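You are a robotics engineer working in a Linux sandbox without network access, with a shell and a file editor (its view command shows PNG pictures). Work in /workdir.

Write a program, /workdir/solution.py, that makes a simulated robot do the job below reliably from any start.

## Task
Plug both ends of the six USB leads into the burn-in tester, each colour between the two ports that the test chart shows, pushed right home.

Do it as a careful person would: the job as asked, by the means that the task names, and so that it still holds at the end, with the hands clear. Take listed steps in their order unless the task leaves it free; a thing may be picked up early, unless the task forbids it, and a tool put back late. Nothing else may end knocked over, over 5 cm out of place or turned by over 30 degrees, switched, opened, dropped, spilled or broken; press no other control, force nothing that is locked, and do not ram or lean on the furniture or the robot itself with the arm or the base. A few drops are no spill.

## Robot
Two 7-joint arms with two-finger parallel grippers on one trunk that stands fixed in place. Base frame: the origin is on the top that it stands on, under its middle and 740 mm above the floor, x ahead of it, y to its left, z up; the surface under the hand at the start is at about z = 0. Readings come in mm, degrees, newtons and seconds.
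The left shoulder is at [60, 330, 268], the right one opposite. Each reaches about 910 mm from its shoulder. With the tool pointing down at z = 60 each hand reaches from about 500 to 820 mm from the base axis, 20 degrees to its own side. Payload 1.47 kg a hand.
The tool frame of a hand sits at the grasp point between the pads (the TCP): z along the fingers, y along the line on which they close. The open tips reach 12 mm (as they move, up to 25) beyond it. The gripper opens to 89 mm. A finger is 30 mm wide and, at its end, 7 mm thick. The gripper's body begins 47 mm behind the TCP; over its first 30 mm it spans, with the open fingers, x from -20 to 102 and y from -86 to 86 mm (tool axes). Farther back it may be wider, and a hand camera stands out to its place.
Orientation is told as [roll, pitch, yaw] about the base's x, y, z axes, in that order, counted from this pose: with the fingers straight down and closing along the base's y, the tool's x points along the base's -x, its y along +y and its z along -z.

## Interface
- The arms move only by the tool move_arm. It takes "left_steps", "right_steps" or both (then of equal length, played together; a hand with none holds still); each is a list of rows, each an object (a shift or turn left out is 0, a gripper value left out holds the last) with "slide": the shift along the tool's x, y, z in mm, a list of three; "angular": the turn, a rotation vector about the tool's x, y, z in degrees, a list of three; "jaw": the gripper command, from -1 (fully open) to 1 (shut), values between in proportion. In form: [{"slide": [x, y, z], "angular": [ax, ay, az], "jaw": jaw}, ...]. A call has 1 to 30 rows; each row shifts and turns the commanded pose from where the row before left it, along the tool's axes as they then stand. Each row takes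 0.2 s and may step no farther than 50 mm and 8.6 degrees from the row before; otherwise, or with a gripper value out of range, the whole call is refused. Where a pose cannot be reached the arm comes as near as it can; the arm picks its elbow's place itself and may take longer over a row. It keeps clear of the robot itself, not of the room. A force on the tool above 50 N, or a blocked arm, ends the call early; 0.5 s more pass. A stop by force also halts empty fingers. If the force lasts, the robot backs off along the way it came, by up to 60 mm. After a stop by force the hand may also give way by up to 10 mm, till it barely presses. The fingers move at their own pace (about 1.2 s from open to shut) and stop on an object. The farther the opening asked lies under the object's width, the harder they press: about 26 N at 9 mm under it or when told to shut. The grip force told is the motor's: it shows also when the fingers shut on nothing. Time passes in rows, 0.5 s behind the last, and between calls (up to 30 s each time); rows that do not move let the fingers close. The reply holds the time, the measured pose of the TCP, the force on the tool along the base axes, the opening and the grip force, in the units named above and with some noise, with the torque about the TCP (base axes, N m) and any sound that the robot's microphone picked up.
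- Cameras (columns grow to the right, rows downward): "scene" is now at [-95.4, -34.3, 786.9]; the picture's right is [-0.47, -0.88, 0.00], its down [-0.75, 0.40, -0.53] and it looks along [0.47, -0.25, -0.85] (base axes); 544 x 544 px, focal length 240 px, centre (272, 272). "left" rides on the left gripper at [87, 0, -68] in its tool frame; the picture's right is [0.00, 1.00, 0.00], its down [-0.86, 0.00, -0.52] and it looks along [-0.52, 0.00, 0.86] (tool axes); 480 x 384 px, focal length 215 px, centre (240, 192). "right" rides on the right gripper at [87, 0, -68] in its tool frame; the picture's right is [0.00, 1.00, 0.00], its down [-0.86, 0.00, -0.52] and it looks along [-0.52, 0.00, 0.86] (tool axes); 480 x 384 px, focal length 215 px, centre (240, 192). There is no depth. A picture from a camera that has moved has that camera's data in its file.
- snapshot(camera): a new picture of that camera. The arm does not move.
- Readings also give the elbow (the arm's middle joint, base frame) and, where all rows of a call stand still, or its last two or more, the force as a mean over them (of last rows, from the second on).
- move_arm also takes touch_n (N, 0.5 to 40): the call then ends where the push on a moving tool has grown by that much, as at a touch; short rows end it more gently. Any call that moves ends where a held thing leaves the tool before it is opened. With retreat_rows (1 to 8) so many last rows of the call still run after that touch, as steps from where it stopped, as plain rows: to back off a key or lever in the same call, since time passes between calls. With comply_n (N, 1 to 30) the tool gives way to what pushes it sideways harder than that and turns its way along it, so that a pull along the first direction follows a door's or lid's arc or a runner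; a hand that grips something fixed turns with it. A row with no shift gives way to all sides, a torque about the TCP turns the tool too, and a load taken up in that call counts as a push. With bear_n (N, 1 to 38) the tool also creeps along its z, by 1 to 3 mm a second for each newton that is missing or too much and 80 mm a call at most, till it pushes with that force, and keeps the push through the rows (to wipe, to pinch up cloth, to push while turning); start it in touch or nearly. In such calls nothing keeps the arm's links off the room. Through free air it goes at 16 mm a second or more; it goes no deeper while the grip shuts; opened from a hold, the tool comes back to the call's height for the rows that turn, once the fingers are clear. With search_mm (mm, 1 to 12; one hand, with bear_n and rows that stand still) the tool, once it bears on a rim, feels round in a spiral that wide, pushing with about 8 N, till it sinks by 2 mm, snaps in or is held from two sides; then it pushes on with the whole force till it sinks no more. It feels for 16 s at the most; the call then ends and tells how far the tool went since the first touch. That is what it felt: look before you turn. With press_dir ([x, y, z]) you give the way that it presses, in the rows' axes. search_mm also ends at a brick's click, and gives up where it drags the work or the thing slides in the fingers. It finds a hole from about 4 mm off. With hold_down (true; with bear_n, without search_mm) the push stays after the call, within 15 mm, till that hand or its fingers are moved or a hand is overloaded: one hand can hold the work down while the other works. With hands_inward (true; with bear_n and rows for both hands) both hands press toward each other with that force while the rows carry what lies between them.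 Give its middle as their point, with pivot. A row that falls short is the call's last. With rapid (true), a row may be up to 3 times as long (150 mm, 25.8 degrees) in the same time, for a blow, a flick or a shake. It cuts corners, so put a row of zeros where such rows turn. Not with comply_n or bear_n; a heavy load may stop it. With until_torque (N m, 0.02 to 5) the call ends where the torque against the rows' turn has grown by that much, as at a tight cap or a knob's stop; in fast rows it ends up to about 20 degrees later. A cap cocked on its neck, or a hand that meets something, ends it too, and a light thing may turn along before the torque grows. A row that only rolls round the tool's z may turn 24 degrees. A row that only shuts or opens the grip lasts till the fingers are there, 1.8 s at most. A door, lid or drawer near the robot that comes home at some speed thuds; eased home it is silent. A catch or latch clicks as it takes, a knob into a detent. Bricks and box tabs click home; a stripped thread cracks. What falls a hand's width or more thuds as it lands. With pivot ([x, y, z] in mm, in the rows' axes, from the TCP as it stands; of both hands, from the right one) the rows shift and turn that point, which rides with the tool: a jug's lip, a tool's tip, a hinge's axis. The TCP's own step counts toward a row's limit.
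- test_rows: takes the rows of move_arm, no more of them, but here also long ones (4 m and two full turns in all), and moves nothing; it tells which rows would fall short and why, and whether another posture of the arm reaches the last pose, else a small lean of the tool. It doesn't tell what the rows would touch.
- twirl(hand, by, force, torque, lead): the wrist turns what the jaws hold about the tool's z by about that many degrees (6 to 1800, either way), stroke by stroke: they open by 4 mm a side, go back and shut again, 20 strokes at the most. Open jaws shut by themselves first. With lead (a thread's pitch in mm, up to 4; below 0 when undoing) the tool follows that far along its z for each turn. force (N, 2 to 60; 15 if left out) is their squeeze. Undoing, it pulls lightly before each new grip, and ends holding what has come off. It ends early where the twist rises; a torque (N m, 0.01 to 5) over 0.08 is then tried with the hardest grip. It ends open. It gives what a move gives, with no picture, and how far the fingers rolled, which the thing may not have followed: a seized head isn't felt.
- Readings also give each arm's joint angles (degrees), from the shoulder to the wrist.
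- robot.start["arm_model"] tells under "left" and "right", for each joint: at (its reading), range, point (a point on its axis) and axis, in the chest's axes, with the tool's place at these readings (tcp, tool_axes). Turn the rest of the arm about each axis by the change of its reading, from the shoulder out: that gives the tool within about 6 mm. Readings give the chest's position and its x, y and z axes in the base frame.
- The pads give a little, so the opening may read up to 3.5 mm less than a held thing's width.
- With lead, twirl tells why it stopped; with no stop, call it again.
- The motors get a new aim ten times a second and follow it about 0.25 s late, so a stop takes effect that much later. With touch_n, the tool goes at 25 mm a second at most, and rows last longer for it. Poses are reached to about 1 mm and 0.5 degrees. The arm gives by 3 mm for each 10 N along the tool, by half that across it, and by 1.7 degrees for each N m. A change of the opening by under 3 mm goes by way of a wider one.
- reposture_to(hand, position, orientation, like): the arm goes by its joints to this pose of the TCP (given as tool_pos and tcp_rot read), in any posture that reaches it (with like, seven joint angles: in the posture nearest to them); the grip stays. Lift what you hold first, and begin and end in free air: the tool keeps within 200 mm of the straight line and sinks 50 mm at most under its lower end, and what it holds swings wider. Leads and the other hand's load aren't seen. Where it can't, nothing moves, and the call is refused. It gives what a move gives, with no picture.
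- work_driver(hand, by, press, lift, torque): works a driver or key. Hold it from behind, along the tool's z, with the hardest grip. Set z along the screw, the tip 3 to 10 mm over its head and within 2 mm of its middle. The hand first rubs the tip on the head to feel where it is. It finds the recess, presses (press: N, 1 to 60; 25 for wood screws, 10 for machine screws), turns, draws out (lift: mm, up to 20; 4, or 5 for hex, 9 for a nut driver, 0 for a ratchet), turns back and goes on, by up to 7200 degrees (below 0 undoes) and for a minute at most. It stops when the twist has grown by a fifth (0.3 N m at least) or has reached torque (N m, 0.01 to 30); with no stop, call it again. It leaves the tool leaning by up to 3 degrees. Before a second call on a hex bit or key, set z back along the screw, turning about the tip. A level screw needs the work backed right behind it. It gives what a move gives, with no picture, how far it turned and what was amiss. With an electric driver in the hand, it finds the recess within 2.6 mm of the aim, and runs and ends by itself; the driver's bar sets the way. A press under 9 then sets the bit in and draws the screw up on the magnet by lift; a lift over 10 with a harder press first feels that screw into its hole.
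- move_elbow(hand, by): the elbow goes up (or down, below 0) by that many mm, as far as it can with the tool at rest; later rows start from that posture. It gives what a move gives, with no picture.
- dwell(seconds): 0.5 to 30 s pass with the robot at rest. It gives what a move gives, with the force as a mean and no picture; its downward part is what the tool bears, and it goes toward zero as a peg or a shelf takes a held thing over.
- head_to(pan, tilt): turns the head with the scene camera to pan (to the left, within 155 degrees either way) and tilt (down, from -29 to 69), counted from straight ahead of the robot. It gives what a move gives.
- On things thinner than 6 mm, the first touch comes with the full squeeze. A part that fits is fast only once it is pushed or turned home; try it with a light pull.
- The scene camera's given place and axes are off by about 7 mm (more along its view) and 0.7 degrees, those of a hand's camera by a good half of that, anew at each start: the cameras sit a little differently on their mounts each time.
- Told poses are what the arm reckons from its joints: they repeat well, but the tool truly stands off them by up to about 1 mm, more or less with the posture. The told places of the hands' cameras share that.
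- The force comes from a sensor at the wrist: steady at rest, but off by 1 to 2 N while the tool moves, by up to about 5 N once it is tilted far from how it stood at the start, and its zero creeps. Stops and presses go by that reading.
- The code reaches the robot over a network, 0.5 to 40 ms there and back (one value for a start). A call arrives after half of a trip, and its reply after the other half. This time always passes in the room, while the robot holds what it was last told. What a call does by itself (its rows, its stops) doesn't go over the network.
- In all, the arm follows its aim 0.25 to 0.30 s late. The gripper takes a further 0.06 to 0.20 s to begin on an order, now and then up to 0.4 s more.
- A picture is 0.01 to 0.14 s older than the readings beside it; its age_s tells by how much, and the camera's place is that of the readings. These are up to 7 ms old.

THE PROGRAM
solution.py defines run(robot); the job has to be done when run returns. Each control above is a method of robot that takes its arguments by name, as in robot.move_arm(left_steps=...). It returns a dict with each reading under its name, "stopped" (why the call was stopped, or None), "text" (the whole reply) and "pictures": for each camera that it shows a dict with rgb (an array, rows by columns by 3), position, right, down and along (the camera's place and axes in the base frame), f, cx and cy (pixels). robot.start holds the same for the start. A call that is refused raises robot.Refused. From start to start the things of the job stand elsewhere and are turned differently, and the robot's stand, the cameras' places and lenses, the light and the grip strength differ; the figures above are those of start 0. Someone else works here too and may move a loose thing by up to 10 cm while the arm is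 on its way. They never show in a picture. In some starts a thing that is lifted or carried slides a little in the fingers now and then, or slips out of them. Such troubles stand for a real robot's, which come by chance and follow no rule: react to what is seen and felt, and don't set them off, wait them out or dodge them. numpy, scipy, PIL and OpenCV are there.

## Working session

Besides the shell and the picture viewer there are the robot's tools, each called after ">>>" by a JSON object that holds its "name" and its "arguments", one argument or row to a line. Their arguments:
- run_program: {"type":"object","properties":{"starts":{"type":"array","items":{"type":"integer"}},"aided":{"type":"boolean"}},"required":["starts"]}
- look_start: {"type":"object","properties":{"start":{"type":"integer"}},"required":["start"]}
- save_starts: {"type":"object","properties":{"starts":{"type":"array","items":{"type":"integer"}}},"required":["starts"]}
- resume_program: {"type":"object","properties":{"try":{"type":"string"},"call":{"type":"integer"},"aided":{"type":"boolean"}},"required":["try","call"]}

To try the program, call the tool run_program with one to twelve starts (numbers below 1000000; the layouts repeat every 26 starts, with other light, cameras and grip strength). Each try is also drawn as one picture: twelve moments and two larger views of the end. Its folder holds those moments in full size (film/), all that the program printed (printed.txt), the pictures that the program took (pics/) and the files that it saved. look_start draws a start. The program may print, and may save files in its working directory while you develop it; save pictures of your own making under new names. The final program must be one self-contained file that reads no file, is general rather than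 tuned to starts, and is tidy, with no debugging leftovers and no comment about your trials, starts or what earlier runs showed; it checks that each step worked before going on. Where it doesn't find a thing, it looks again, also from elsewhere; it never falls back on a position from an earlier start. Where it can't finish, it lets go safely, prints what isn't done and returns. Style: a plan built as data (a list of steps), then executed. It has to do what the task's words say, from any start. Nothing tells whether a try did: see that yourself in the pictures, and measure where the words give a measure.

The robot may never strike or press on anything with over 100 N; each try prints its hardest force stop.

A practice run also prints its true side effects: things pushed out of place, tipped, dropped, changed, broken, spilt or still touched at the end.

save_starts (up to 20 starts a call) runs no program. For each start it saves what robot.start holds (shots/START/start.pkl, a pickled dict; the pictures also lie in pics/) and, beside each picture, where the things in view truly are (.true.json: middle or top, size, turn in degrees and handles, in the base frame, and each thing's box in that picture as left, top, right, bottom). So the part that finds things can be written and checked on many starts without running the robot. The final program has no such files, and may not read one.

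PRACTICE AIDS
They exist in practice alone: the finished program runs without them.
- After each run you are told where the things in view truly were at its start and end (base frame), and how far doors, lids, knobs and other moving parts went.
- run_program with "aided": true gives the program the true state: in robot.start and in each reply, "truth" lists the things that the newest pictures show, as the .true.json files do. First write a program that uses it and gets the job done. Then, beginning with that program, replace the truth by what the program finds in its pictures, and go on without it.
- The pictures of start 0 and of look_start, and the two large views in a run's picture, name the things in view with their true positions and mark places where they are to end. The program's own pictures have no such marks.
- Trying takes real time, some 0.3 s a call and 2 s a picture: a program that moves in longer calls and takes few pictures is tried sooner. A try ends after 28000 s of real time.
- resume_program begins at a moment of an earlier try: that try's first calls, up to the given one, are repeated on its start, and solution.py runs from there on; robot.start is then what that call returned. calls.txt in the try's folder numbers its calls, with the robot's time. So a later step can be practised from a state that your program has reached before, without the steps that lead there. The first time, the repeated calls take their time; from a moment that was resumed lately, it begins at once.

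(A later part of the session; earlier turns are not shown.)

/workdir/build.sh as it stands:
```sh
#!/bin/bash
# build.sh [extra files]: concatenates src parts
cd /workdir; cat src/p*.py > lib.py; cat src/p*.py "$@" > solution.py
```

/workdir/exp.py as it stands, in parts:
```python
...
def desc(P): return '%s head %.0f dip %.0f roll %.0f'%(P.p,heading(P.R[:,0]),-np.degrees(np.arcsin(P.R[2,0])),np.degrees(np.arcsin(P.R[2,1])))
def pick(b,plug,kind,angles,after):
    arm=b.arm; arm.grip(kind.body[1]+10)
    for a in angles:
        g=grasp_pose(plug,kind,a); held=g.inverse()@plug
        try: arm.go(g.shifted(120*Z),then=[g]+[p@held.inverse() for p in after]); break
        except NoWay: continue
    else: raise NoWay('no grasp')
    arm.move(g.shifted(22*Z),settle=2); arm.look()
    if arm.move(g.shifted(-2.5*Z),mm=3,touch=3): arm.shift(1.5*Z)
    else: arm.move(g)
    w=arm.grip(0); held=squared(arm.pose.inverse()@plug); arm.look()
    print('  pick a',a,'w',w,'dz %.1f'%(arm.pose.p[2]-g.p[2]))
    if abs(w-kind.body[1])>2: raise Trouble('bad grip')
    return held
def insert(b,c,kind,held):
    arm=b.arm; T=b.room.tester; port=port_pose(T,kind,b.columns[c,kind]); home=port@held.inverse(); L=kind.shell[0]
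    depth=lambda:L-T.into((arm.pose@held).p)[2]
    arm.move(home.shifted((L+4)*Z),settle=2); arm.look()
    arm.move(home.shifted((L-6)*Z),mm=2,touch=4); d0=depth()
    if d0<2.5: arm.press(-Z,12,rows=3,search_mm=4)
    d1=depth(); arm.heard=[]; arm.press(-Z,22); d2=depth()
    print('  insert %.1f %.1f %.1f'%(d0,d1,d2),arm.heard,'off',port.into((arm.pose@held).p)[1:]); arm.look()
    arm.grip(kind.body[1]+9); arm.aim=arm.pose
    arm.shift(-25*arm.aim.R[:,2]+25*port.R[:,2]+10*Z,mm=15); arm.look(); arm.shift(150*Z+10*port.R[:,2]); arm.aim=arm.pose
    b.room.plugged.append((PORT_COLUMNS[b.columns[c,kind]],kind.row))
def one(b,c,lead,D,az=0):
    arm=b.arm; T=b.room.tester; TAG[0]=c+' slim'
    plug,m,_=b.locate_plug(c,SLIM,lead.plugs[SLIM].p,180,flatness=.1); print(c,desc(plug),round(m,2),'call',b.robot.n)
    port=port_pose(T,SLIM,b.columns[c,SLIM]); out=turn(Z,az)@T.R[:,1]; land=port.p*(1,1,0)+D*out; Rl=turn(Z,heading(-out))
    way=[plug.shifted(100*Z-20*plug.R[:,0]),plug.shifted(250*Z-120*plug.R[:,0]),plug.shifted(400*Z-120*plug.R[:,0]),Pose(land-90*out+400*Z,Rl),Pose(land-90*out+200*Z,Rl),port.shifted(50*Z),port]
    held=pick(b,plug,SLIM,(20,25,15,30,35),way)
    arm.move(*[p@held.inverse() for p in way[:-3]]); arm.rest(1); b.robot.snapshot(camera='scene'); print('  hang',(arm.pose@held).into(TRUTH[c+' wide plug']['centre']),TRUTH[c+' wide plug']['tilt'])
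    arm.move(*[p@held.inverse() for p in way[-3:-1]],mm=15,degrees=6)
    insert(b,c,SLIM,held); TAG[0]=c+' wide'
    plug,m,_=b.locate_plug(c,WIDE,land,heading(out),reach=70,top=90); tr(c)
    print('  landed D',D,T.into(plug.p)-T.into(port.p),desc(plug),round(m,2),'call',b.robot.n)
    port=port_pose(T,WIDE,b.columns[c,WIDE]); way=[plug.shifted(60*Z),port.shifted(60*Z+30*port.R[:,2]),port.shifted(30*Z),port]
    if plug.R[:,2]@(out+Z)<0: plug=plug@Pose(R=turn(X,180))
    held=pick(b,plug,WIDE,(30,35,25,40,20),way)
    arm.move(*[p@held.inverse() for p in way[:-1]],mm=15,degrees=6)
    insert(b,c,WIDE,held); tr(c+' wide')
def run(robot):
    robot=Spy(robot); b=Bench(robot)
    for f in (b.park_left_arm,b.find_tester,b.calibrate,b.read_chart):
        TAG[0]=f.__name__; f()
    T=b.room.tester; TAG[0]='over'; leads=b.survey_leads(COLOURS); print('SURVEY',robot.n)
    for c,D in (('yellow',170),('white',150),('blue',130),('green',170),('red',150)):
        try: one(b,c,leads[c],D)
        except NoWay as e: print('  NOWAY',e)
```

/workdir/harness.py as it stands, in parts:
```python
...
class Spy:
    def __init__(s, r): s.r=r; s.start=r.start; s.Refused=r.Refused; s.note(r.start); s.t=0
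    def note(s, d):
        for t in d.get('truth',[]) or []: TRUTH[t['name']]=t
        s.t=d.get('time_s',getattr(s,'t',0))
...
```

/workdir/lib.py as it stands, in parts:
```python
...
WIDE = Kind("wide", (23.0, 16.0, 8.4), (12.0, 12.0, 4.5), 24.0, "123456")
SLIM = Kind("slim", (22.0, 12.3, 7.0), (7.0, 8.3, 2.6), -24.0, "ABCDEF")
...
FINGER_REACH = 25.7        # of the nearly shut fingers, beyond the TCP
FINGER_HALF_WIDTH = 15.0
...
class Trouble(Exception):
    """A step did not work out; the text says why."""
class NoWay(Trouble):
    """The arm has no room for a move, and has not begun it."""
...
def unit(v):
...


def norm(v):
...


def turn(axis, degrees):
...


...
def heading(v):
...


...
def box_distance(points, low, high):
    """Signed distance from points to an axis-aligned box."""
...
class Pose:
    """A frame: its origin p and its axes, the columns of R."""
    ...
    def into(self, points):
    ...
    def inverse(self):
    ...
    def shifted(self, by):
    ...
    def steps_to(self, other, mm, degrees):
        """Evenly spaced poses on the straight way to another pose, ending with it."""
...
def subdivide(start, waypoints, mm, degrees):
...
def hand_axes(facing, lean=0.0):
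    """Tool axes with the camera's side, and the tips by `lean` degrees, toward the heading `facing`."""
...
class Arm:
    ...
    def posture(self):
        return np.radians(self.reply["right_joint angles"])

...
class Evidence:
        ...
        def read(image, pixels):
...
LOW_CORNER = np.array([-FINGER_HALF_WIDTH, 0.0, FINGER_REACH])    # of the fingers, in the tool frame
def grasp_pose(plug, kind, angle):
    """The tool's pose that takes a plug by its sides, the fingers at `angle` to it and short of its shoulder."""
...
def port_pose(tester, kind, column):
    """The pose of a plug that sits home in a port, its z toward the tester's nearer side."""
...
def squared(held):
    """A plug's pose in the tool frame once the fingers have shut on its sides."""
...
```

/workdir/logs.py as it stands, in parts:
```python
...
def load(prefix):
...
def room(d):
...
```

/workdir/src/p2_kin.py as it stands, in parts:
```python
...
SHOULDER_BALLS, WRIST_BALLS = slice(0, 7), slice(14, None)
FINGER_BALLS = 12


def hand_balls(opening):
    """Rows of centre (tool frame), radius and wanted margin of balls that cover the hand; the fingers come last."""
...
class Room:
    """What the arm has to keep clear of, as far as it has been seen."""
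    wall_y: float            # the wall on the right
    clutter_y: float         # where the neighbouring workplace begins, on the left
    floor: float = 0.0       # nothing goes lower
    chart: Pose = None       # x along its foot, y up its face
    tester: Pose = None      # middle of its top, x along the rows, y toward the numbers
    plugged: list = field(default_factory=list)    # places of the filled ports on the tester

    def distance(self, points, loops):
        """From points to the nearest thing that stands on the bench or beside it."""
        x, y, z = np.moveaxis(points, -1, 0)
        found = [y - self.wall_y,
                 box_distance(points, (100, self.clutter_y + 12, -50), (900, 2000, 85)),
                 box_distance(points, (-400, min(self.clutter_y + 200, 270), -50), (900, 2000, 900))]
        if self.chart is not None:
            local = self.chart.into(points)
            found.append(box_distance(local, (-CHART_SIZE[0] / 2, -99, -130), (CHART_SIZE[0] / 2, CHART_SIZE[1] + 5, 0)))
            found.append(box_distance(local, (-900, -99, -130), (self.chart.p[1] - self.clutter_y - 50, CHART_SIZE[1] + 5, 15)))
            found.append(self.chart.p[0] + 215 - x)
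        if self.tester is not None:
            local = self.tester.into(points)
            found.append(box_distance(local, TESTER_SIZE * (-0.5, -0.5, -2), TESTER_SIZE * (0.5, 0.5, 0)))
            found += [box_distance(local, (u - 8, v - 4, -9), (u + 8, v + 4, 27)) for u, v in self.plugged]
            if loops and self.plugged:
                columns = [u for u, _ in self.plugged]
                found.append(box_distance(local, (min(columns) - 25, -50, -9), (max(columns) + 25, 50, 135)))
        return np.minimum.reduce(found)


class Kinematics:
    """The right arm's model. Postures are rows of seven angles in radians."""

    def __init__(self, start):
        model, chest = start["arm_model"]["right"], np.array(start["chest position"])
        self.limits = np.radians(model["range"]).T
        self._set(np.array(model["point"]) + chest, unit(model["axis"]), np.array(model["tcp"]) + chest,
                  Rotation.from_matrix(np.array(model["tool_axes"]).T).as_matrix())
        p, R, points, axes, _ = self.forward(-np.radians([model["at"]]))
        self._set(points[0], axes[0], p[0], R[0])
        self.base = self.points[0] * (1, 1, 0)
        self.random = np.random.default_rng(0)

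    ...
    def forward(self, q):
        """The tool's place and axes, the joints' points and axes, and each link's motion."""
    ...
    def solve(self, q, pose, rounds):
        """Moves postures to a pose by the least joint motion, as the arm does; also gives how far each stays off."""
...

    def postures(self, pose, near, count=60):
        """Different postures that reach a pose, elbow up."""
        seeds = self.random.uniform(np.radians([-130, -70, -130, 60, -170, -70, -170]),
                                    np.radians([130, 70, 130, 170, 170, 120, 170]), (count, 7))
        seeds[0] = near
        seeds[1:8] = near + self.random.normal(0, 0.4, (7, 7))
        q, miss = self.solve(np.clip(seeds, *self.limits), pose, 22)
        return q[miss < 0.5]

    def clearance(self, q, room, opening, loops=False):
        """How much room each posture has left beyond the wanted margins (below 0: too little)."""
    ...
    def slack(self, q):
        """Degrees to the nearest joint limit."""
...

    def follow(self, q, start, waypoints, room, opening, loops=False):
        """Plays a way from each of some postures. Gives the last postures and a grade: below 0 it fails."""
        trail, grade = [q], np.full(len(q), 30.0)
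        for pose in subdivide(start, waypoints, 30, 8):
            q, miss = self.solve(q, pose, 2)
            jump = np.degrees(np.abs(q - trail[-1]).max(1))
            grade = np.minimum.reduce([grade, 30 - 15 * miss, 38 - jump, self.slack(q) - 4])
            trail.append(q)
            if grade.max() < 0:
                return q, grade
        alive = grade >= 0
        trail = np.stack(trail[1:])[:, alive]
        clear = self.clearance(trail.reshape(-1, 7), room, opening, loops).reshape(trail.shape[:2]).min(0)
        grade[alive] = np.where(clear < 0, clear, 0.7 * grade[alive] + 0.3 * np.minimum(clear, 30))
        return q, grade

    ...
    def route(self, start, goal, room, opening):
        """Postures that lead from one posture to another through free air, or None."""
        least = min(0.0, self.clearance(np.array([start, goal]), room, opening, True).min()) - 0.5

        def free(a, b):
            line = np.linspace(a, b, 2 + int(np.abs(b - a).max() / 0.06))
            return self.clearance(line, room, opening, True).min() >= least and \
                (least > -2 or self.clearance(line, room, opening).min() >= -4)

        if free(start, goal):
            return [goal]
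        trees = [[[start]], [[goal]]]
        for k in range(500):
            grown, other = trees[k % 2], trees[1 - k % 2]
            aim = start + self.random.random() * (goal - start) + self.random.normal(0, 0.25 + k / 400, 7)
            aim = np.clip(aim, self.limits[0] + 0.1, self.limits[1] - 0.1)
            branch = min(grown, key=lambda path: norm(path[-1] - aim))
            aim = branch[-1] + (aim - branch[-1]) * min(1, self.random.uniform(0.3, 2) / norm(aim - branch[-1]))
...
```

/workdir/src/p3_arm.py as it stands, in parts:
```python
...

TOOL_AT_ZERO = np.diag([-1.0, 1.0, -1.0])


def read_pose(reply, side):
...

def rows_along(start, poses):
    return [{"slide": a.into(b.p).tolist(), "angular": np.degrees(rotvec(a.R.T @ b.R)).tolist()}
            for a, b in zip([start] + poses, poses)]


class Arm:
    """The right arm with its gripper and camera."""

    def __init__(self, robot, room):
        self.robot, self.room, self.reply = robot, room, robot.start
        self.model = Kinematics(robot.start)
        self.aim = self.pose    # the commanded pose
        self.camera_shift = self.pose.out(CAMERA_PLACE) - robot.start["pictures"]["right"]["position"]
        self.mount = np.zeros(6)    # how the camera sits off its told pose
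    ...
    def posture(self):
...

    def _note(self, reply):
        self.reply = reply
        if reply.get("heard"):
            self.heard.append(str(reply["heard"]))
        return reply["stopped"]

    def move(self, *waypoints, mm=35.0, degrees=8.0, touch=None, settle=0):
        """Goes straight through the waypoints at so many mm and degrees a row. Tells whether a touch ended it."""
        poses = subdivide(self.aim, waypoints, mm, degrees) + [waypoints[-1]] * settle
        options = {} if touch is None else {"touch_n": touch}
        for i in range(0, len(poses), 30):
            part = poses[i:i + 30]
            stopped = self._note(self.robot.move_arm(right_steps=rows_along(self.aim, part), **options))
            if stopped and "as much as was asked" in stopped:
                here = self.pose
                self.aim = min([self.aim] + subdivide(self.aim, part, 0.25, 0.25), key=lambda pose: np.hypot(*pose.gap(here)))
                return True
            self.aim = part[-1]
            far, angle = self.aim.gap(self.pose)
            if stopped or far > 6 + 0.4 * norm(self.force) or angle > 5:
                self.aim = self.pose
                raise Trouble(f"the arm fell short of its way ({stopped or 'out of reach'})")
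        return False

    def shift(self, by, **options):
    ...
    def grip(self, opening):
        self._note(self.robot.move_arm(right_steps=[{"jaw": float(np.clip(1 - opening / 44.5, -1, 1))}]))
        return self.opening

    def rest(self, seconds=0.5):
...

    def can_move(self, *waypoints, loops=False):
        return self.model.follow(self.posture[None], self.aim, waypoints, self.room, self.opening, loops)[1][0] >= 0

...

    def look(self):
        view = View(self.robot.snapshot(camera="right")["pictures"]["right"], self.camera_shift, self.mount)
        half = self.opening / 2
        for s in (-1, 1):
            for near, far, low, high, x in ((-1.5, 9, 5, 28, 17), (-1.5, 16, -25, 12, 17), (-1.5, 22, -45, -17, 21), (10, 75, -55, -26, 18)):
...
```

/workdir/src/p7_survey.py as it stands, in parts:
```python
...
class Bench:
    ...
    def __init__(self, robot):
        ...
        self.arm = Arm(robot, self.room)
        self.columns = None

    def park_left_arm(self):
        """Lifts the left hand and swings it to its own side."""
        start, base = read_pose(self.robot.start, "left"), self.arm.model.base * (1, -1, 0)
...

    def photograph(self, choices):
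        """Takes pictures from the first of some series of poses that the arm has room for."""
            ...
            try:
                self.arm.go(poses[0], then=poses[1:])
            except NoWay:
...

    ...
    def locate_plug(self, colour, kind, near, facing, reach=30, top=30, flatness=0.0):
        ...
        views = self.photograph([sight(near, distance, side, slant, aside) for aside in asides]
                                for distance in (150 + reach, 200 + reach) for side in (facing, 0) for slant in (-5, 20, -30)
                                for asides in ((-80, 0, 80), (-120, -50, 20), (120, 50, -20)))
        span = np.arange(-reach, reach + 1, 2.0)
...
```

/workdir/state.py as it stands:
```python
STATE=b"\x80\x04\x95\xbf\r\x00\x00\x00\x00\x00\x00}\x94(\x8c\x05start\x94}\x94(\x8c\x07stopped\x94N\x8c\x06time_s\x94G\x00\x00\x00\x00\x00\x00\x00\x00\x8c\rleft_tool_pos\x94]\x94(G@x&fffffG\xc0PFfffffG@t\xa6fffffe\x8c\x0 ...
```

View /workdir/tmp/a.png

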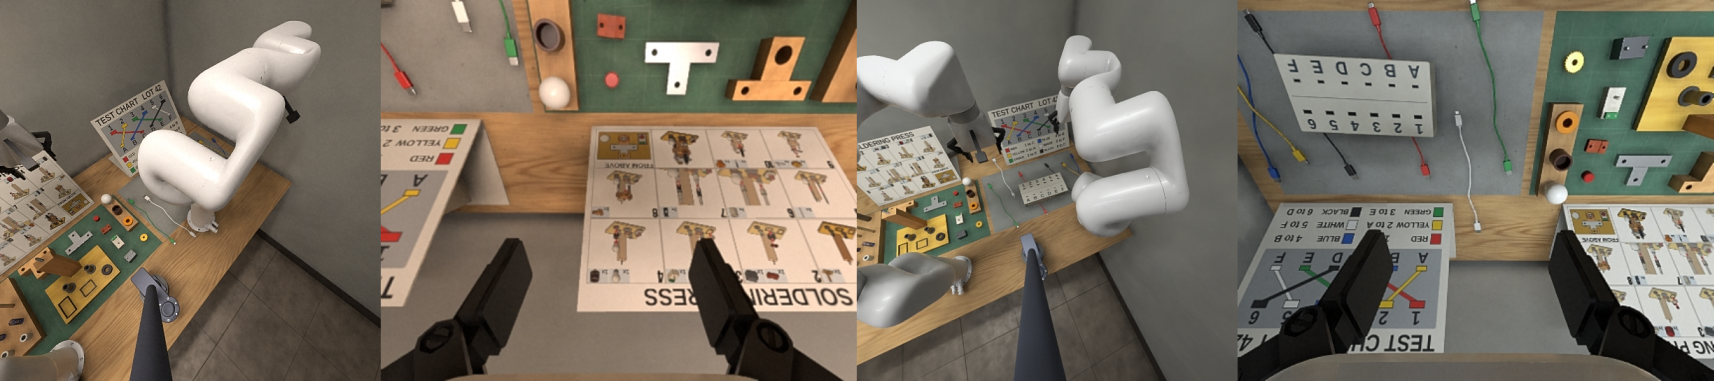

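View /workdir/runs/013_start4/film.png

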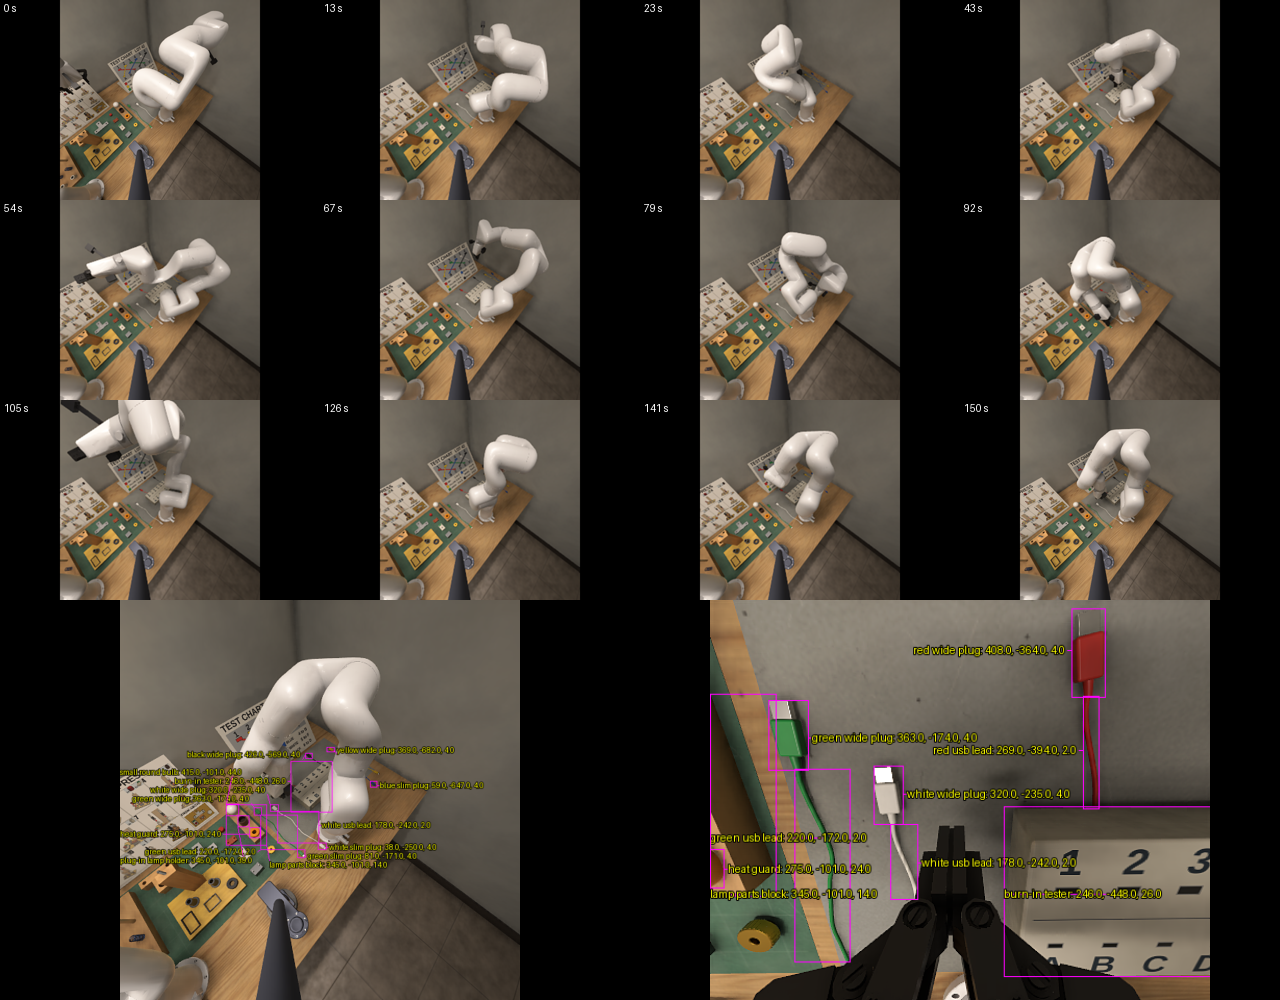

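```bash
cd /workdir && python3 - <<'EOF'
s=open('src/p2_kin.py').read()
s=s.replace('''    def postures(self, pose, near, count=60):
        """Different postures that reach a pose, elbow up."""
        seeds = self.random.uniform(np.radians([-130, -70, -130, 60, -170, -70, -170]),
                                    np.radians([130, 70, 130, 170, 170, 120, 170]), (count, 7))''','''    def postures(self, pose, near, count=160):
        """Different postures that reach a pose, elbow up."""
        seeds = self.random.uniform(np.radians([-100, -60, -100, 60, -170, -70, -170]),
                                    np.radians([100, 60, 100, 170, 170, 120, 170]), (count, 7))''')
s=s.replace("        return q[miss < 0.5]\n","        return q[(miss < 0.5) & (np.abs(q[:, :3]) < np.radians([140, 85, 140])).all(1) & (self.slack(q) > 4)]\n")
a=s.index("    def follow("); b=s.index("        if free(start, goal):")
s=s[:a]+'''    def follow(self, q, start, legs, room, opening):
        """Plays a way from each of some postures. Gives the last postures and a grade: below 0 it fails.

        A leg of the way is a list of poses and whether it has to keep clear of the plugged leads' loops.
        """
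        grade = np.full(len(q), 30.0)
        for waypoints, loops in legs:
            trail = [q]
            for start in subdivide(start, waypoints, 30, 8):
                q, miss = self.solve(q, start, 2)
                jump = np.degrees(np.abs(q - trail[-1]).max(1))
                grade = np.minimum.reduce([grade, 30 - 15 * miss, 38 - jump, self.slack(q) - 4])
                trail.append(q)
                if grade.max(initial=-1) < 0:
                    return q, grade
            alive = grade >= 0
            if waypoints:
                trail = np.stack(trail[1:])[:, alive]
                clear = self.clearance(trail.reshape(-1, 7), room, opening, loops).reshape(trail.shape[:2]).min(0)
                grade[alive] = np.where(clear < 0, clear, np.minimum(grade[alive], 10 + clear))
        return q, grade

    def best_posture(self, start, legs, near, room, opening):
        """The posture in which to begin a way, or None if there is none."""
        q = self.postures(start, near)
        grade = self.follow(q, start, [([start], True), *legs], room, opening)[1]
        if grade.max(initial=-1) < 0:
            return None
        return q[np.argmax(np.where(grade >= 0, np.minimum(grade, 18) - 2.5 * norm(q - near), -np.inf))]

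    def route(self, start, goal, room, opening):
        """Postures that lead from one posture to another through free air, the tool staying high; or None."""
        ends = np.array([start, goal])
        least, lowest = min(25.0, self.clearance(ends, room, opening, True).min() - 1), self.forward(ends)[0][:, 2].min() - 40

        def free(a, b):
            line = np.linspace(a, b, 2 + int(np.abs(b - a).max() / 0.06))
            p, R = self.forward(line)[:2]
            return p[:, 2].min() > lowest and R[:, 2, 2].max() < -0.2 and self.clearance(line, room, opening, True).min() >= least

'''+s[b:]
s=s.replace('''        return np.minimum.reduce(found)


class''','''        return np.minimum.reduce(found)

    def takes_hand(self, pose, opening, loops):
        """Whether the hand by itself has room at a pose."""
        balls = hand_balls(opening)
        return (self.distance(pose.out(balls[:, :3]), loops) >= balls[:, 3] + balls[:, 4]).all()


class''')
open('src/p2_kin.py','w').write(s)

s=open('src/p3_arm.py').read()
a=s.index("    def can_move("); b=s.index("    def look(")
s=s[:a]+'''    def grade(self, *legs):
        return self.model.follow(self.posture[None], self.aim, legs, self.room, self.opening)[1][0]

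    def in_the_open(self, pose, height):
        """A pose raised to a height and brought out from the robot and the wall."""
        out = np.maximum(pose.p, (150, self.room.wall_y + 200, 0)) * (1, 1, 0) - self.model.base
        return Pose(self.model.base + unit(out) * max(norm(out), 310) + max(height, pose.p[2]) * Z, pose.R)

    def take_posture(self, goal):
        """Goes to a posture by the joints, round the things of the room."""
        route = []
        for _ in range(24):
            route = route or self.model.route(self.posture, goal, self.room, self.opening)
            if route is None:
                break
            part = 1 / (1 + int(np.abs(route[0] - self.posture)[:6].max() / 0.8))
            q = self.posture + part * (route[0] - self.posture)
            pose = self.model.pose(q)
            angles = Rotation.from_matrix(pose.R @ TOOL_AT_ZERO).as_euler("xyz", degrees=True)
            try:
                stopped = self.note(self.robot.reposture_to(hand="right", position=pose.p.tolist(),
                                                            orientation=angles.tolist(), like=np.degrees(q).tolist()))
            except self.robot.Refused:
                break
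            self.aim = self.pose if stopped else pose
            if stopped:
                raise Trouble(f"the arm was stopped ({stopped})")
            route = route[1:] if part == 1 else route
            if not route:
                return
            if np.abs(q - self.posture).max() > 0.3:
                route = []
        raise NoWay("no free way for the arm")

    def go(self, pose, then=(), loops=False, height=FREE_HEIGHT):
        """Goes to a pose in free air, in a posture from which it can go on through the poses `then`."""
        if not self.room.takes_hand(pose, self.opening, True) or not all(self.room.takes_hand(p, self.opening, loops) for p in then):
            raise NoWay("no room for the hand")
        onward, entry = (list(then), loops), self.in_the_open(pose, height)
        for least in (8, 0, 0):
            rise = [raised(self.aim, height), self.in_the_open(self.aim, height)]
            for way in ([pose], [rise[0], raised(pose, height), pose], [rise[1], entry, pose]):
                if self.grade((way, True), onward) >= least:
                    return self.move(*way, mm=48, settle=2)
            goal = self.model.best_posture(entry, [([raised(pose, height), pose], True), onward], self.posture, self.room, self.opening)
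            if goal is None:
                goal = self.model.best_posture(entry, [([pose], True), onward], self.posture, self.room, self.opening)
            if goal is None and least == 0:
                break
            if goal is not None:
                self.move(*next((way for way in (rise, rise[1:], rise[:1]) if self.grade((way, False)) >= -3), [self.aim]), mm=48)
                self.take_posture(goal)
        raise NoWay("the arm cannot get there")

'''+s[b:]
s=s.replace("self._note(","self.note(").replace("def _note(","def note(")
s=s.replace('''class Arm:''','''def raised(pose, height):
    return pose.shifted(max(0.0, height - pose.p[2]) * Z)


def jaw_row(opening):
    return {"jaw": float(np.clip(1 - opening / 44.5, -1, 1))}


class Arm:''').replace('''[{"jaw": float(np.clip(1 - opening / 44.5, -1, 1))}]))''','[jaw_row(opening)]))')
s=s.replace("TOOL_AT_ZERO = np.diag([-1.0, 1.0, -1.0])\n","TOOL_AT_ZERO = np.diag([-1.0, 1.0, -1.0])\nFREE_HEIGHT = 280.0    # of the TCP, clear of all that is on the bench\n")
s+='''
class LeftHand:
    """The left hand, which only holds a plug while the right hand changes its grip."""

    def __init__(self, arm):
        self.arm, self.aim = arm, read_pose(arm.reply, "left")

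    def move(self, *waypoints, mm=48.0):
        poses = subdivide(self.aim, waypoints, mm, 8) + [waypoints[-1]]
        for i in range(0, len(poses), 30):
            stopped = self.arm.note(self.arm.robot.move_arm(left_steps=rows_along(self.aim, poses[i:i + 30])))
            self.aim = read_pose(self.arm.reply, "left") if stopped else poses[i:i + 30][-1]
            if stopped:
                raise Trouble(f"the left arm was stopped ({stopped})")

    def grip(self, opening):
        self.arm.note(self.arm.robot.move_arm(left_steps=[jaw_row(opening)]))
        return self.arm.reply["left_width"]


'''
open('src/p3_arm.py','w').write(s)
EOF
./build.sh; cat > t_g.py <<'EOF'
from logs import *
ST=Pose((350,-150,400),turn(Z,180)@turn(Y,35)); L=ST@Pose((10.5,-16.7,0),np.column_stack([X,-Z,Y])); P=L.shifted(470*Y+40*X)
for s in range(0,26,2):
    st=pickle.load(open('shots/%d/start.pkl'%s,'rb')); st['arm_model']['right']=st['arm_model']['left']; K=Kinematics(st)
    q=np.radians([st['left_joint angles']]); a=read_pose(st,'left'); out=[a.p.round()]
    for way in ([raised(a,440),Pose((450,250,440),a.R),P],[L],[P],[L]):
        sl=99;mi=0;ju=0
        for p in subdivide(a,way,30,8):
            q2,m=K.solve(q,p,2); ju=max(ju,np.degrees(abs(q2-q).max())); q=q2; sl=min(sl,K.slack(q)[0]); mi=max(mi,m[0])
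        a=way[-1]; out+=[(round(sl),round(mi),round(ju))]
        if len(out)<6: out+=[np.degrees(q[0]).round().astype(int).tolist(),K.forward(q)[2][0,3].round()]
    print(s,*out)
EOF
python3 t_g.py
```

```text
0 [385. -70. 340.] (0, 68, 12) [71, -113, -67, 134, -13, 73, -175] [ 17. 609. 173.] (0, 16, 7) [140, -65, -83, 143, -32, -20, -161] [295. 458. 399.] (0, 17, 7) (0, 15, 7)
2 [463.   1. 345.] (0, 107, 14) [71, -113, -67, 134, -13, 73, -175] [ 16. 609. 174.] (0, 18, 7) [140, -65, -83, 143, -32, -20, -161] [295. 458. 399.] (0, 17, 7) (0, 15, 7)
4 [463. -11. 338.] (0, 97, 13) [71, -113, -67, 134, -13, 73, -175] [ 16. 609. 174.] (0, 17, 7) [140, -65, -83, 143, -32, -20, -161] [295. 458. 399.] (0, 17, 7) (0, 15, 7)
6 [390. -38. 316.] (0, 71, 12) [71, -113, -67, 134, -13, 73, -175] [ 17. 609. 173.] (0, 17, 7) [140, -65, -83, 143, -32, -20, -161] [294. 458. 398.] (0, 17, 7) (0, 14, 7)
8 [389. -41. 338.] (0, 80, 12) [71, -113, -67, 134, -13, 73, -175] [ 17. 609. 173.] (0, 17, 7) [140, -65, -83, 143, -32, -20, -161] [295. 458. 399.] (0, 17, 7) (0, 15, 7)
10 [545.  31. 302.] (0, 169, 21) [70, -111, -68, 134, -11, 73, -175] [ 12. 611. 181.] (0, 21, 7) [140, -65, -83, 143, -32, -20, -161] [295. 458. 399.] (0, 17, 7) (0, 15, 7)
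12 [530.  24. 301.] (0, 145, 16) [71, -112, -67, 134, -12, 73, -175] [ 14. 610. 178.] (0, 19, 7) [140, -65, -83, 143, -32, -20, -161] [295. 458. 399.] (0, 17, 7) (0, 15, 7)
14 [455. -82. 299.] (0, 83, 20) [71, -113, -67, 134, -13, 73, -175] [ 17. 609. 173.] (0, 17, 7) [140, -65, -83, 143, -32, -20, -161] [295. 458. 399.] (0, 17, 7) (0, 15, 7)
16 [389. -50. 310.] (0, 69, 12) [71, -113, -67, 134, -13, 73, -175] [ 17. 609. 173.] (0, 17, 7) [140, -65, -83, 143, -32, -20, -161] [295. 458. 399.] (0, 17, 7) (0, 15, 7)
18 [390. -37. 329.] (0, 71, 12) [71, -113, -67, 134, -13, 73, -175] [ 17. 609. 173.] (0, 17, 7) [140, -65, -83, 143, -32, -20, -161] [295. 458. 399.] (0, 17, 7) (0, 15, 7)
20 [386. -65. 330.] (0, 71, 12) [71, -113, -67, 134, -13, 73, -175] [ 17. 609. 173.] (0, 17, 7) [140, -65, -83, 143, -32, -20, -161] [295. 458. 399.] (0, 17, 7) (0, 15, 7)
22 [462. -15. 302.] (0, 99, 13) [71, -113, -67, 134, -13, 73, -175] [ 16. 609. 174.] (0, 17, 7) [140, -65, -83, 143, -32, -20, -161] [295. 458. 399.] (0, 17, 7) (0, 15, 7)
24 [320.  26. 366.] (0, 62, 12) [71, -113, -67, 134, -13, 73, -175] [ 17. 609. 173.] (0, 16, 7) [140, -65, -83, 143, -32, -20, -161] [295. 458. 399.] (0, 17, 7) (0, 14, 7)
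```

```bash
cd /workdir && cat > t_g.py <<'EOF'
from logs import *
A=load('013_start4'); R=room(A[-1])
st=pickle.load(open('shots/4/start.pkl','rb')); KR=Kinematics(st); q0=np.radians(st['right_joint angles'])
st['arm_model']['right']=st['arm_model']['left']; K=Kinematics(st); B=np.array([60,330,0.])
for p in ((380,-150,400),(420,-250,400)):
 for h in (195,210,225,240):
  for dip in (20,35):
    ST=Pose(p,turn(Z,h)@turn(Y,dip)); L=ST@Pose((10.5,-16.7,0),np.column_stack([X,-Z,Y])); S=L@Pose((0,0,-120))
    sw=[Pose(B,turn(Z,a))@S.shifted(-B) for a in np.linspace(0,70,6)]
    q=np.radians([st['left_joint angles']]); a=read_pose(st,'left'); out=[]
    for way in ([raised(a,420),S],sw,sw[::-1]+[L]):
        sl=99;mi=0;ju=0
        for w in subdivide(a,way,30,8):
            q2,m=K.solve(q,w,2); ju=max(ju,np.degrees(abs(q2-q).max())); q=q2; sl=min(sl,K.slack(q)[0]); mi=max(mi,m[0])
        a=way[-1]; out+=[(round(sl),round(mi),round(ju))]
    out+=[np.degrees(q[0]).round().astype(int).tolist()]
    g1=ST@Pose((-24,0,22),hand_axes(0,0)); ax=hand_axes(0,80); g2=ST@Pose((-14,0,-5)-ax@LOW_CORNER,ax); up=45*ST.R[:,2]
    qs=KR.postures(g1,q0,300); qe,gr=KR.follow(qs,g1,[([g1.shifted(up),g2.shifted(up),g2],True)],R,22.)
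    for m in (np.abs(qs[:,4])<1.5,np.abs(qs[:,4])>=1.5):
        i=np.argmax(np.where(m,gr,-99)); out+=['|',int((gr[m]>8).sum()),np.degrees(qs[i]).round().astype(int).tolist()]
    print(p[0],h,dip,*out)
EOF
python3 t_g.py | tr -d ,
```

```text
380 195 20 (0 358 20) (0 325 17) (0 6 5) [-55 -112 67 145 175 92 -169] | 0 [14 -33 12 120 3 73 -170] | 0 [-80 -78 33 113 65 118 139]
380 195 35 (0 236 33) (0 21 9) (0 1 7) [144 -51 -81 145 -7 -39 -170] | 0 [25 -45 6 134 -6 57 -162] | 0 [22 -45 8 134 -3 57 -164]
380 210 20 (0 33 39) (0 4 3) (0 2 10) [153 -27 -85 145 9 -56 -142] | 0 [-58 17 110 86 157 -81 19] | 0 [-76 -73 35 113 64 117 126]
380 210 35 (0 21 27) (0 6 4) (0 2 19) [127 5 -76 145 -10 -57 -114] | 4 [-46 -67 32 130 58 87 134] | 0 [-75 -84 28 127 75 114 124]
380 225 20 (19 0 17) (19 0 2) (19 0 7) [29 5 43 140 32 -60 -131] | 0 [131 5 -112 84 -166 -80 -26] | 0 [-73 -68 37 113 63 116 114]
380 225 35 (17 0 16) (16 0 3) (16 40 17) [-20 -5 89 142 29 -56 -134] | 0 [32 -44 -5 134 8 57 159] | 0 [-72 -75 30 127 74 114 110]
380 240 20 (24 0 15) (24 0 4) (24 0 7) [-29 -64 81 141 13 -24 -59] | 0 [-37 -42 35 115 41 92 117] | 0 [-70 -62 39 112 61 115 101]
380 240 35 (23 0 16) (23 0 4) (23 0 8) [-29 -67 78 142 1 -24 -62] | 0 [-19 -45 20 128 45 79 115] | 0 [-103 -84 25 122 90 149 92]
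420 195 20 (0 400 22) (0 385 24) (0 6 6) [-62 -106 68 123 175 78 -172] | 0 [-86 -21 70 86 -151 -83 -28] | 0 [-76 -61 39 115 53 102 133]
420 195 35 (0 502 23) (0 485 28) (0 50 5) [-66 -115 64 123 175 78 -175] | 0 [-56 -63 32 130 54 82 135] | 0 [-74 -72 32 129 65 96 128]
420 210 20 (0 189 47) (26 0 7) (0 100 15) [175 -33 -109 125 12 -53 -148] | 0 [87 24 -109 86 -142 -88 -48] | 0 [-72 -55 39 114 52 101 120]
420 210 35 (0 40 41) (9 0 4) (0 99 13) [175 -34 -108 125 12 -53 -165] | 18 [-61 -59 31 128 59 90 118] | 0 [-70 -64 32 127 64 97 115]
420 225 20 (36 0 24) (37 0 4) (37 0 12) [-61 -35 117 120 20 -41 -94] | 64 [-84 -59 40 111 59 113 101] | 0 [-69 -49 39 113 50 101 108]
420 225 35 (35 1 17) (35 0 4) (35 0 7) [-56 -42 106 122 12 -40 -94] | 76 [-85 -64 33 123 71 114 96] | 3 [-116 -82 27 122 88 145 90]
420 240 20 (37 1 15) (42 0 3) (42 0 6) [-47 -70 83 118 -9 -16 -32] | 70 [41 -31 -25 115 1 79 138] | 0 [-64 -42 39 111 46 101 97]
420 240 35 (37 2 17) (42 0 3) (42 0 7) [-48 -73 79 117 -28 -16 -27] | 97 [-73 -49 34 120 62 108 87] | 1 [-128 -82 27 117 94 160 76]
```

```bash
cd /workdir && cat > t_g.py <<'EOF'
from logs import *
st=pickle.load(open('shots/4/start.pkl','rb'))
st['arm_model']['right']=st['arm_model']['left']; K=Kinematics(st); B=np.array([60,330,0.])
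for h in (200,210,220):
    G=Pose((10.5,-16.7,0),np.column_stack([X,-Z,Y]))
    L,L2=(Pose((380,-230,400),turn(Z,h)@turn(Y,d))@G for d in (0,60)); S=L@Pose((0,0,-110))
    q=np.radians([[60,5,0,130,0,-50,-90.]])
    for P in (S,L,L2,L2@Pose((0,0,-110))):
        q,m=K.solve(q,P,20); print(h,np.degrees(q[0]).round(),m,K.forward(q)[2][0,[3,5]].round().tolist())
EOF
python3 t_g.py
```

```text
200 [ 51.  -5.  -5. 150. -29. -59. -74.] [0.] [[82.0, 311.0, 564.0], [261.0, 124.0, 327.0]]
200 [ 54.  12.  -1. 129. -22. -53. -76.] [0.] [[128.0, 239.0, 543.0], [297.0, 20.0, 326.0]]
200 [  61.   14.  -10.  128.  -23.  -55. -134.] [0.] [[127.0, 229.0, 540.0], [305.0, 23.0, 318.0]]
200 [  58.   -3.  -14.  150.  -29.  -60. -135.] [0.] [[90.0, 305.0, 563.0], [265.0, 126.0, 317.0]]
210 [ 62.  -7.   1. 153.   4. -56. -92.] [0.] [[67.0, 315.0, 565.0], [182.0, 87.0, 324.0]]
210 [ 62.  11.   1. 130.   3. -52. -92.] [0.] [[111.0, 234.0, 545.0], [237.0, -8.0, 324.0]]
210 [  68.   13.   -8.  131.    1.  -53. -149.] [0.] [[109.0, 226.0, 543.0], [245.0, -4.0, 315.0]]
210 [  70.   -5.   -8.  153.    3.  -58. -152.] [0.] [[75.0, 310.0, 565.0], [186.0, 89.0, 315.0]]
220 [  72.   -2.    8.  147.   35.  -60. -109.] [0.] [[65.0, 290.0, 563.0], [113.0, 33.0, 328.0]]
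220 [  68.   14.    4.  126.   28.  -54. -108.] [0.] [[101.0, 217.0, 540.0], [184.0, -50.0, 328.0]]
220 [  75.   14.   -5.  127.   25.  -54. -164.] [0.] [[96.0, 212.0, 539.0], [192.0, -43.0, 317.0]]
220 [  80.   -1.   -2.  148.   33.  -61. -168.] [0.] [[69.0, 286.0, 562.0], [118.0, 38.0, 318.0]]
```

```bash
cd /workdir && python3 - <<'EOF'
s=open('src/p3_arm.py').read()
a=s.index("class LeftHand")
s=s[:a]+'''class LeftHand:
    """The left hand, which only holds a plug while the right hand changes its grip."""

    GRIP = Pose((FINGER_HALF_WIDTH - 4.5, 9 - FINGER_REACH, 0), np.column_stack([X, -Z, Y]))    # in the plug's frame
    BACK = Pose((0, 0, -110))
    POSTURE = np.array([62, -7, 1, 148, 4, -52, -92])
    SWING = 80.0    # to its own side

    def __init__(self, arm):
        self.arm, self.aim = arm, read_pose(arm.reply, "left")

    def _call(self, reply, aim):
        stopped = self.arm.note(reply)
        self.aim = read_pose(reply, "left") if stopped else aim
        if stopped:
            raise Trouble(f"the left arm was stopped ({stopped})")

    def move(self, pose, mm=30.0):
        poses = self.aim.steps_to(pose, mm, 7) + [pose]
        self._call(self.arm.robot.move_arm(left_steps=rows_along(self.aim, poses)), pose)

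    def grip(self, opening):
        self._call(self.arm.robot.move_arm(left_steps=[jaw_row(opening)]), self.aim)
        return self.arm.reply["left_width"]

    def swing(self, angle):
        """Goes to its place before the hand-over point, turned about its base."""
        base = self.arm.model.base * (1, -1, 0)
        pose = Pose(base, turn(Z, angle)) @ (HANDOVER @ self.GRIP @ self.BACK).shifted(-base)
        like = self.POSTURE - angle * np.eye(7)[0]
        self._call(self.arm.robot.reposture_to(hand="left", **pose_arguments(pose), like=like.tolist()), pose)


'''
s=s.replace('''            angles = Rotation.from_matrix(pose.R @ TOOL_AT_ZERO).as_euler("xyz", degrees=True)
            try:
                stopped = self.note(self.robot.reposture_to(hand="right", position=pose.p.tolist(),
                                                            orientation=angles.tolist(), like=np.degrees(q).tolist()))''','''            try:
                stopped = self.note(self.robot.reposture_to(hand="right", **pose_arguments(pose), like=np.degrees(q).tolist()))''')
s=s.replace('''def rows_along(''','''def pose_arguments(pose):
    return {"position": pose.p.tolist(), "orientation": Rotation.from_matrix(pose.R @ TOOL_AT_ZERO).as_euler("xyz", degrees=True).tolist()}


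def rows_along(''')
open('src/p3_arm.py','w').write(s)
s=open('src/p2_kin.py').read()
s=s.replace('''FINGER_BALLS = 12
''','''FINGER_BALLS = 12
HANDOVER = Pose((380, -230, 440), turn(Z, 210))    # of a plug that the left hand takes
''')
s=s.replace('''    plugged: list = field(default_factory=list)    # places of the filled ports on the tester
''','''    plugged: list = field(default_factory=list)    # places of the filled ports on the tester
    left_hand_in: bool = False
''')
s=s.replace('''        if self.tester is not None:
            local = self.tester.into''','''        if self.left_hand_in:
            local = HANDOVER.into(points)
            found += [box_distance(local, (-60, -700, -110), (105, -62, 52)), box_distance(local, (-400, -700, -130), (130, -130, 55)),
                      box_distance(local, (-400, -700, -130), (130, -290, 170))]
        if self.tester is not None:
            local = self.tester.into''')
open('src/p2_kin.py','w').write(s)
s=open('src/p7_survey.py').read()
a=s.index('        """Lifts the left hand'); b=s.index("    def photograph")
s=s[:a]+'''        self.left.grip(24)
        self.left.move(Pose((420, 120, 450), self.left.aim.R), mm=48)
        self.left.swing(LeftHand.SWING)

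'''+s[b:]
s=s.replace("        self.columns = None\n","        self.left = LeftHand(self.arm)\n        self.columns = None\n")
s=s.replace("self.arm.go(poses[0], then=poses[1:])","self.arm.go(poses[0], then=poses[1:], loops=True)")
s=s.replace('''for side in (facing, 0) for slant in (-5, 20, -30)
                                for asides in ((-80, 0, 80), (-120, -50, 20), (120, 50, -20)))''','''for side in facing + np.array([0, 180, 90, -90]) for slant in (-5, 20, -30)
                                for asides in ((-80, 0, 80), (-150, -90, -30), (150, 90, 30)))''')
open('src/p7_survey.py','w').write(s)

s=open('exp.py').read()
a=s.index("def pick("); b=s.index("def insert(")
s=s[:a]+'''def pick(b,plug,kind,grasps,after=()):
    arm=b.arm; arm.grip(kind.body[1]+10)
    for a,g in enumerate(grasps):
        held=g.inverse()@plug
        try: arm.go(g.shifted(200*Z),then=[g]+[p@held.inverse() for p in after]); break
        except NoWay: continue
    else: raise NoWay('no grasp')
    arm.move(g.shifted(22*Z),settle=2); arm.look()
    if arm.move(g.shifted(-2.5*Z),mm=3,touch=3): arm.shift(1.5*Z)
    else: arm.move(g)
    w=arm.grip(0); held=squared(arm.pose.inverse()@plug); arm.look()
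    print('  pick no',a,'w',w,'dz %.1f'%(arm.pose.p[2]-g.p[2]))
    if abs(w-kind.body[1])>2: raise Trouble('bad grip')
    return held
def regrip(b,held):
    arm,left=b.arm,b.left; b.room.left_hand_in=True
    turned=HANDOVER@Pose(R=turn(Y,60)); ax=hand_axes(0,80); g=Pose((-14,0,-5)-ax@LOW_CORNER,ax)
    arm.go(HANDOVER@held.inverse(),then=[turned@g],height=440)
    left.swing(0); left.move(HANDOVER@left.GRIP); arm.look(); w=left.grip(0); f=arm.force; arm.grip(24); arm.shift(30*Z)
    left.move(turned@left.GRIP); arm.move((turned@g).shifted(25*Z),turned@g,mm=10,settle=2); arm.look(); w2=arm.grip(0); f2=arm.force; held=squared(arm.pose.inverse()@turned)
    left.grip(24); left.move(left.aim@left.BACK); left.move(HANDOVER@left.GRIP@left.BACK); left.swing(left.SWING); b.room.left_hand_in=False; arm.look()
    print('  regrip',w,f,w2,f2,'call',b.robot.n); return held
'''+s[b:]
a=s.index("    port=port_pose(T,SLIM,b.columns[c,SLIM]); out"); b=s.index("    insert(b,c,SLIM,held)")
s=s[:a]+'''    port=port_pose(T,SLIM,b.columns[c,SLIM]); out=turn(Z,az)@T.R[:,1]; land=port.p*(1,1,0)+D*out; Rl=turn(Z,heading(-out))@turn(Y,70)
    held=pick(b,plug,SLIM,[plug@Pose((-24,0,23),hand_axes(f)) for f in (0,)],[plug.shifted(200*Z)])
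    arm.shift(200*Z); held=regrip(b,held)
    way=[p@held.inverse() for p in (Pose(land-60*out+400*Z,Rl),Pose(land-60*out+170*Z,Rl),port.shifted(50*Z),port)]
    arm.go(way[0],then=way[1:],height=420); arm.rest(1); b.robot.snapshot(camera='scene'); print('  hang',Pose((arm.pose@held).p,turn(Z,heading(out))).into(TRUTH[c+' wide plug']['centre']),TRUTH[c+' wide plug']['tilt'])
    arm.move(*way[1:3],mm=15,degrees=6)
'''+s[b:]
s=s.replace("held=pick(b,plug,WIDE,(30,35,25,40,20),way)","held=pick(b,plug,WIDE,[grasp_pose(plug,WIDE,a) for a in (30,35,25,40,20)],way)")
s=s.replace("except NoWay as e: print('  NOWAY',e)","except NoWay as e:\n            print('  NOWAY',e,traceback.extract_tb(e.__traceback__)[1].line[:60])\n            if b.arm.opening<17: return")
s=s.replace("(('yellow',170),('white',150),('blue',130),('green',170),('red',150))","(('yellow',170),('white',150),('black',130),('green',170),('red',150),('blue',170))")
open('exp.py','w').write(s)
EOF
./build.sh harness.py exp.py; python3 -c "import solution"
```

```text
(no output)
```

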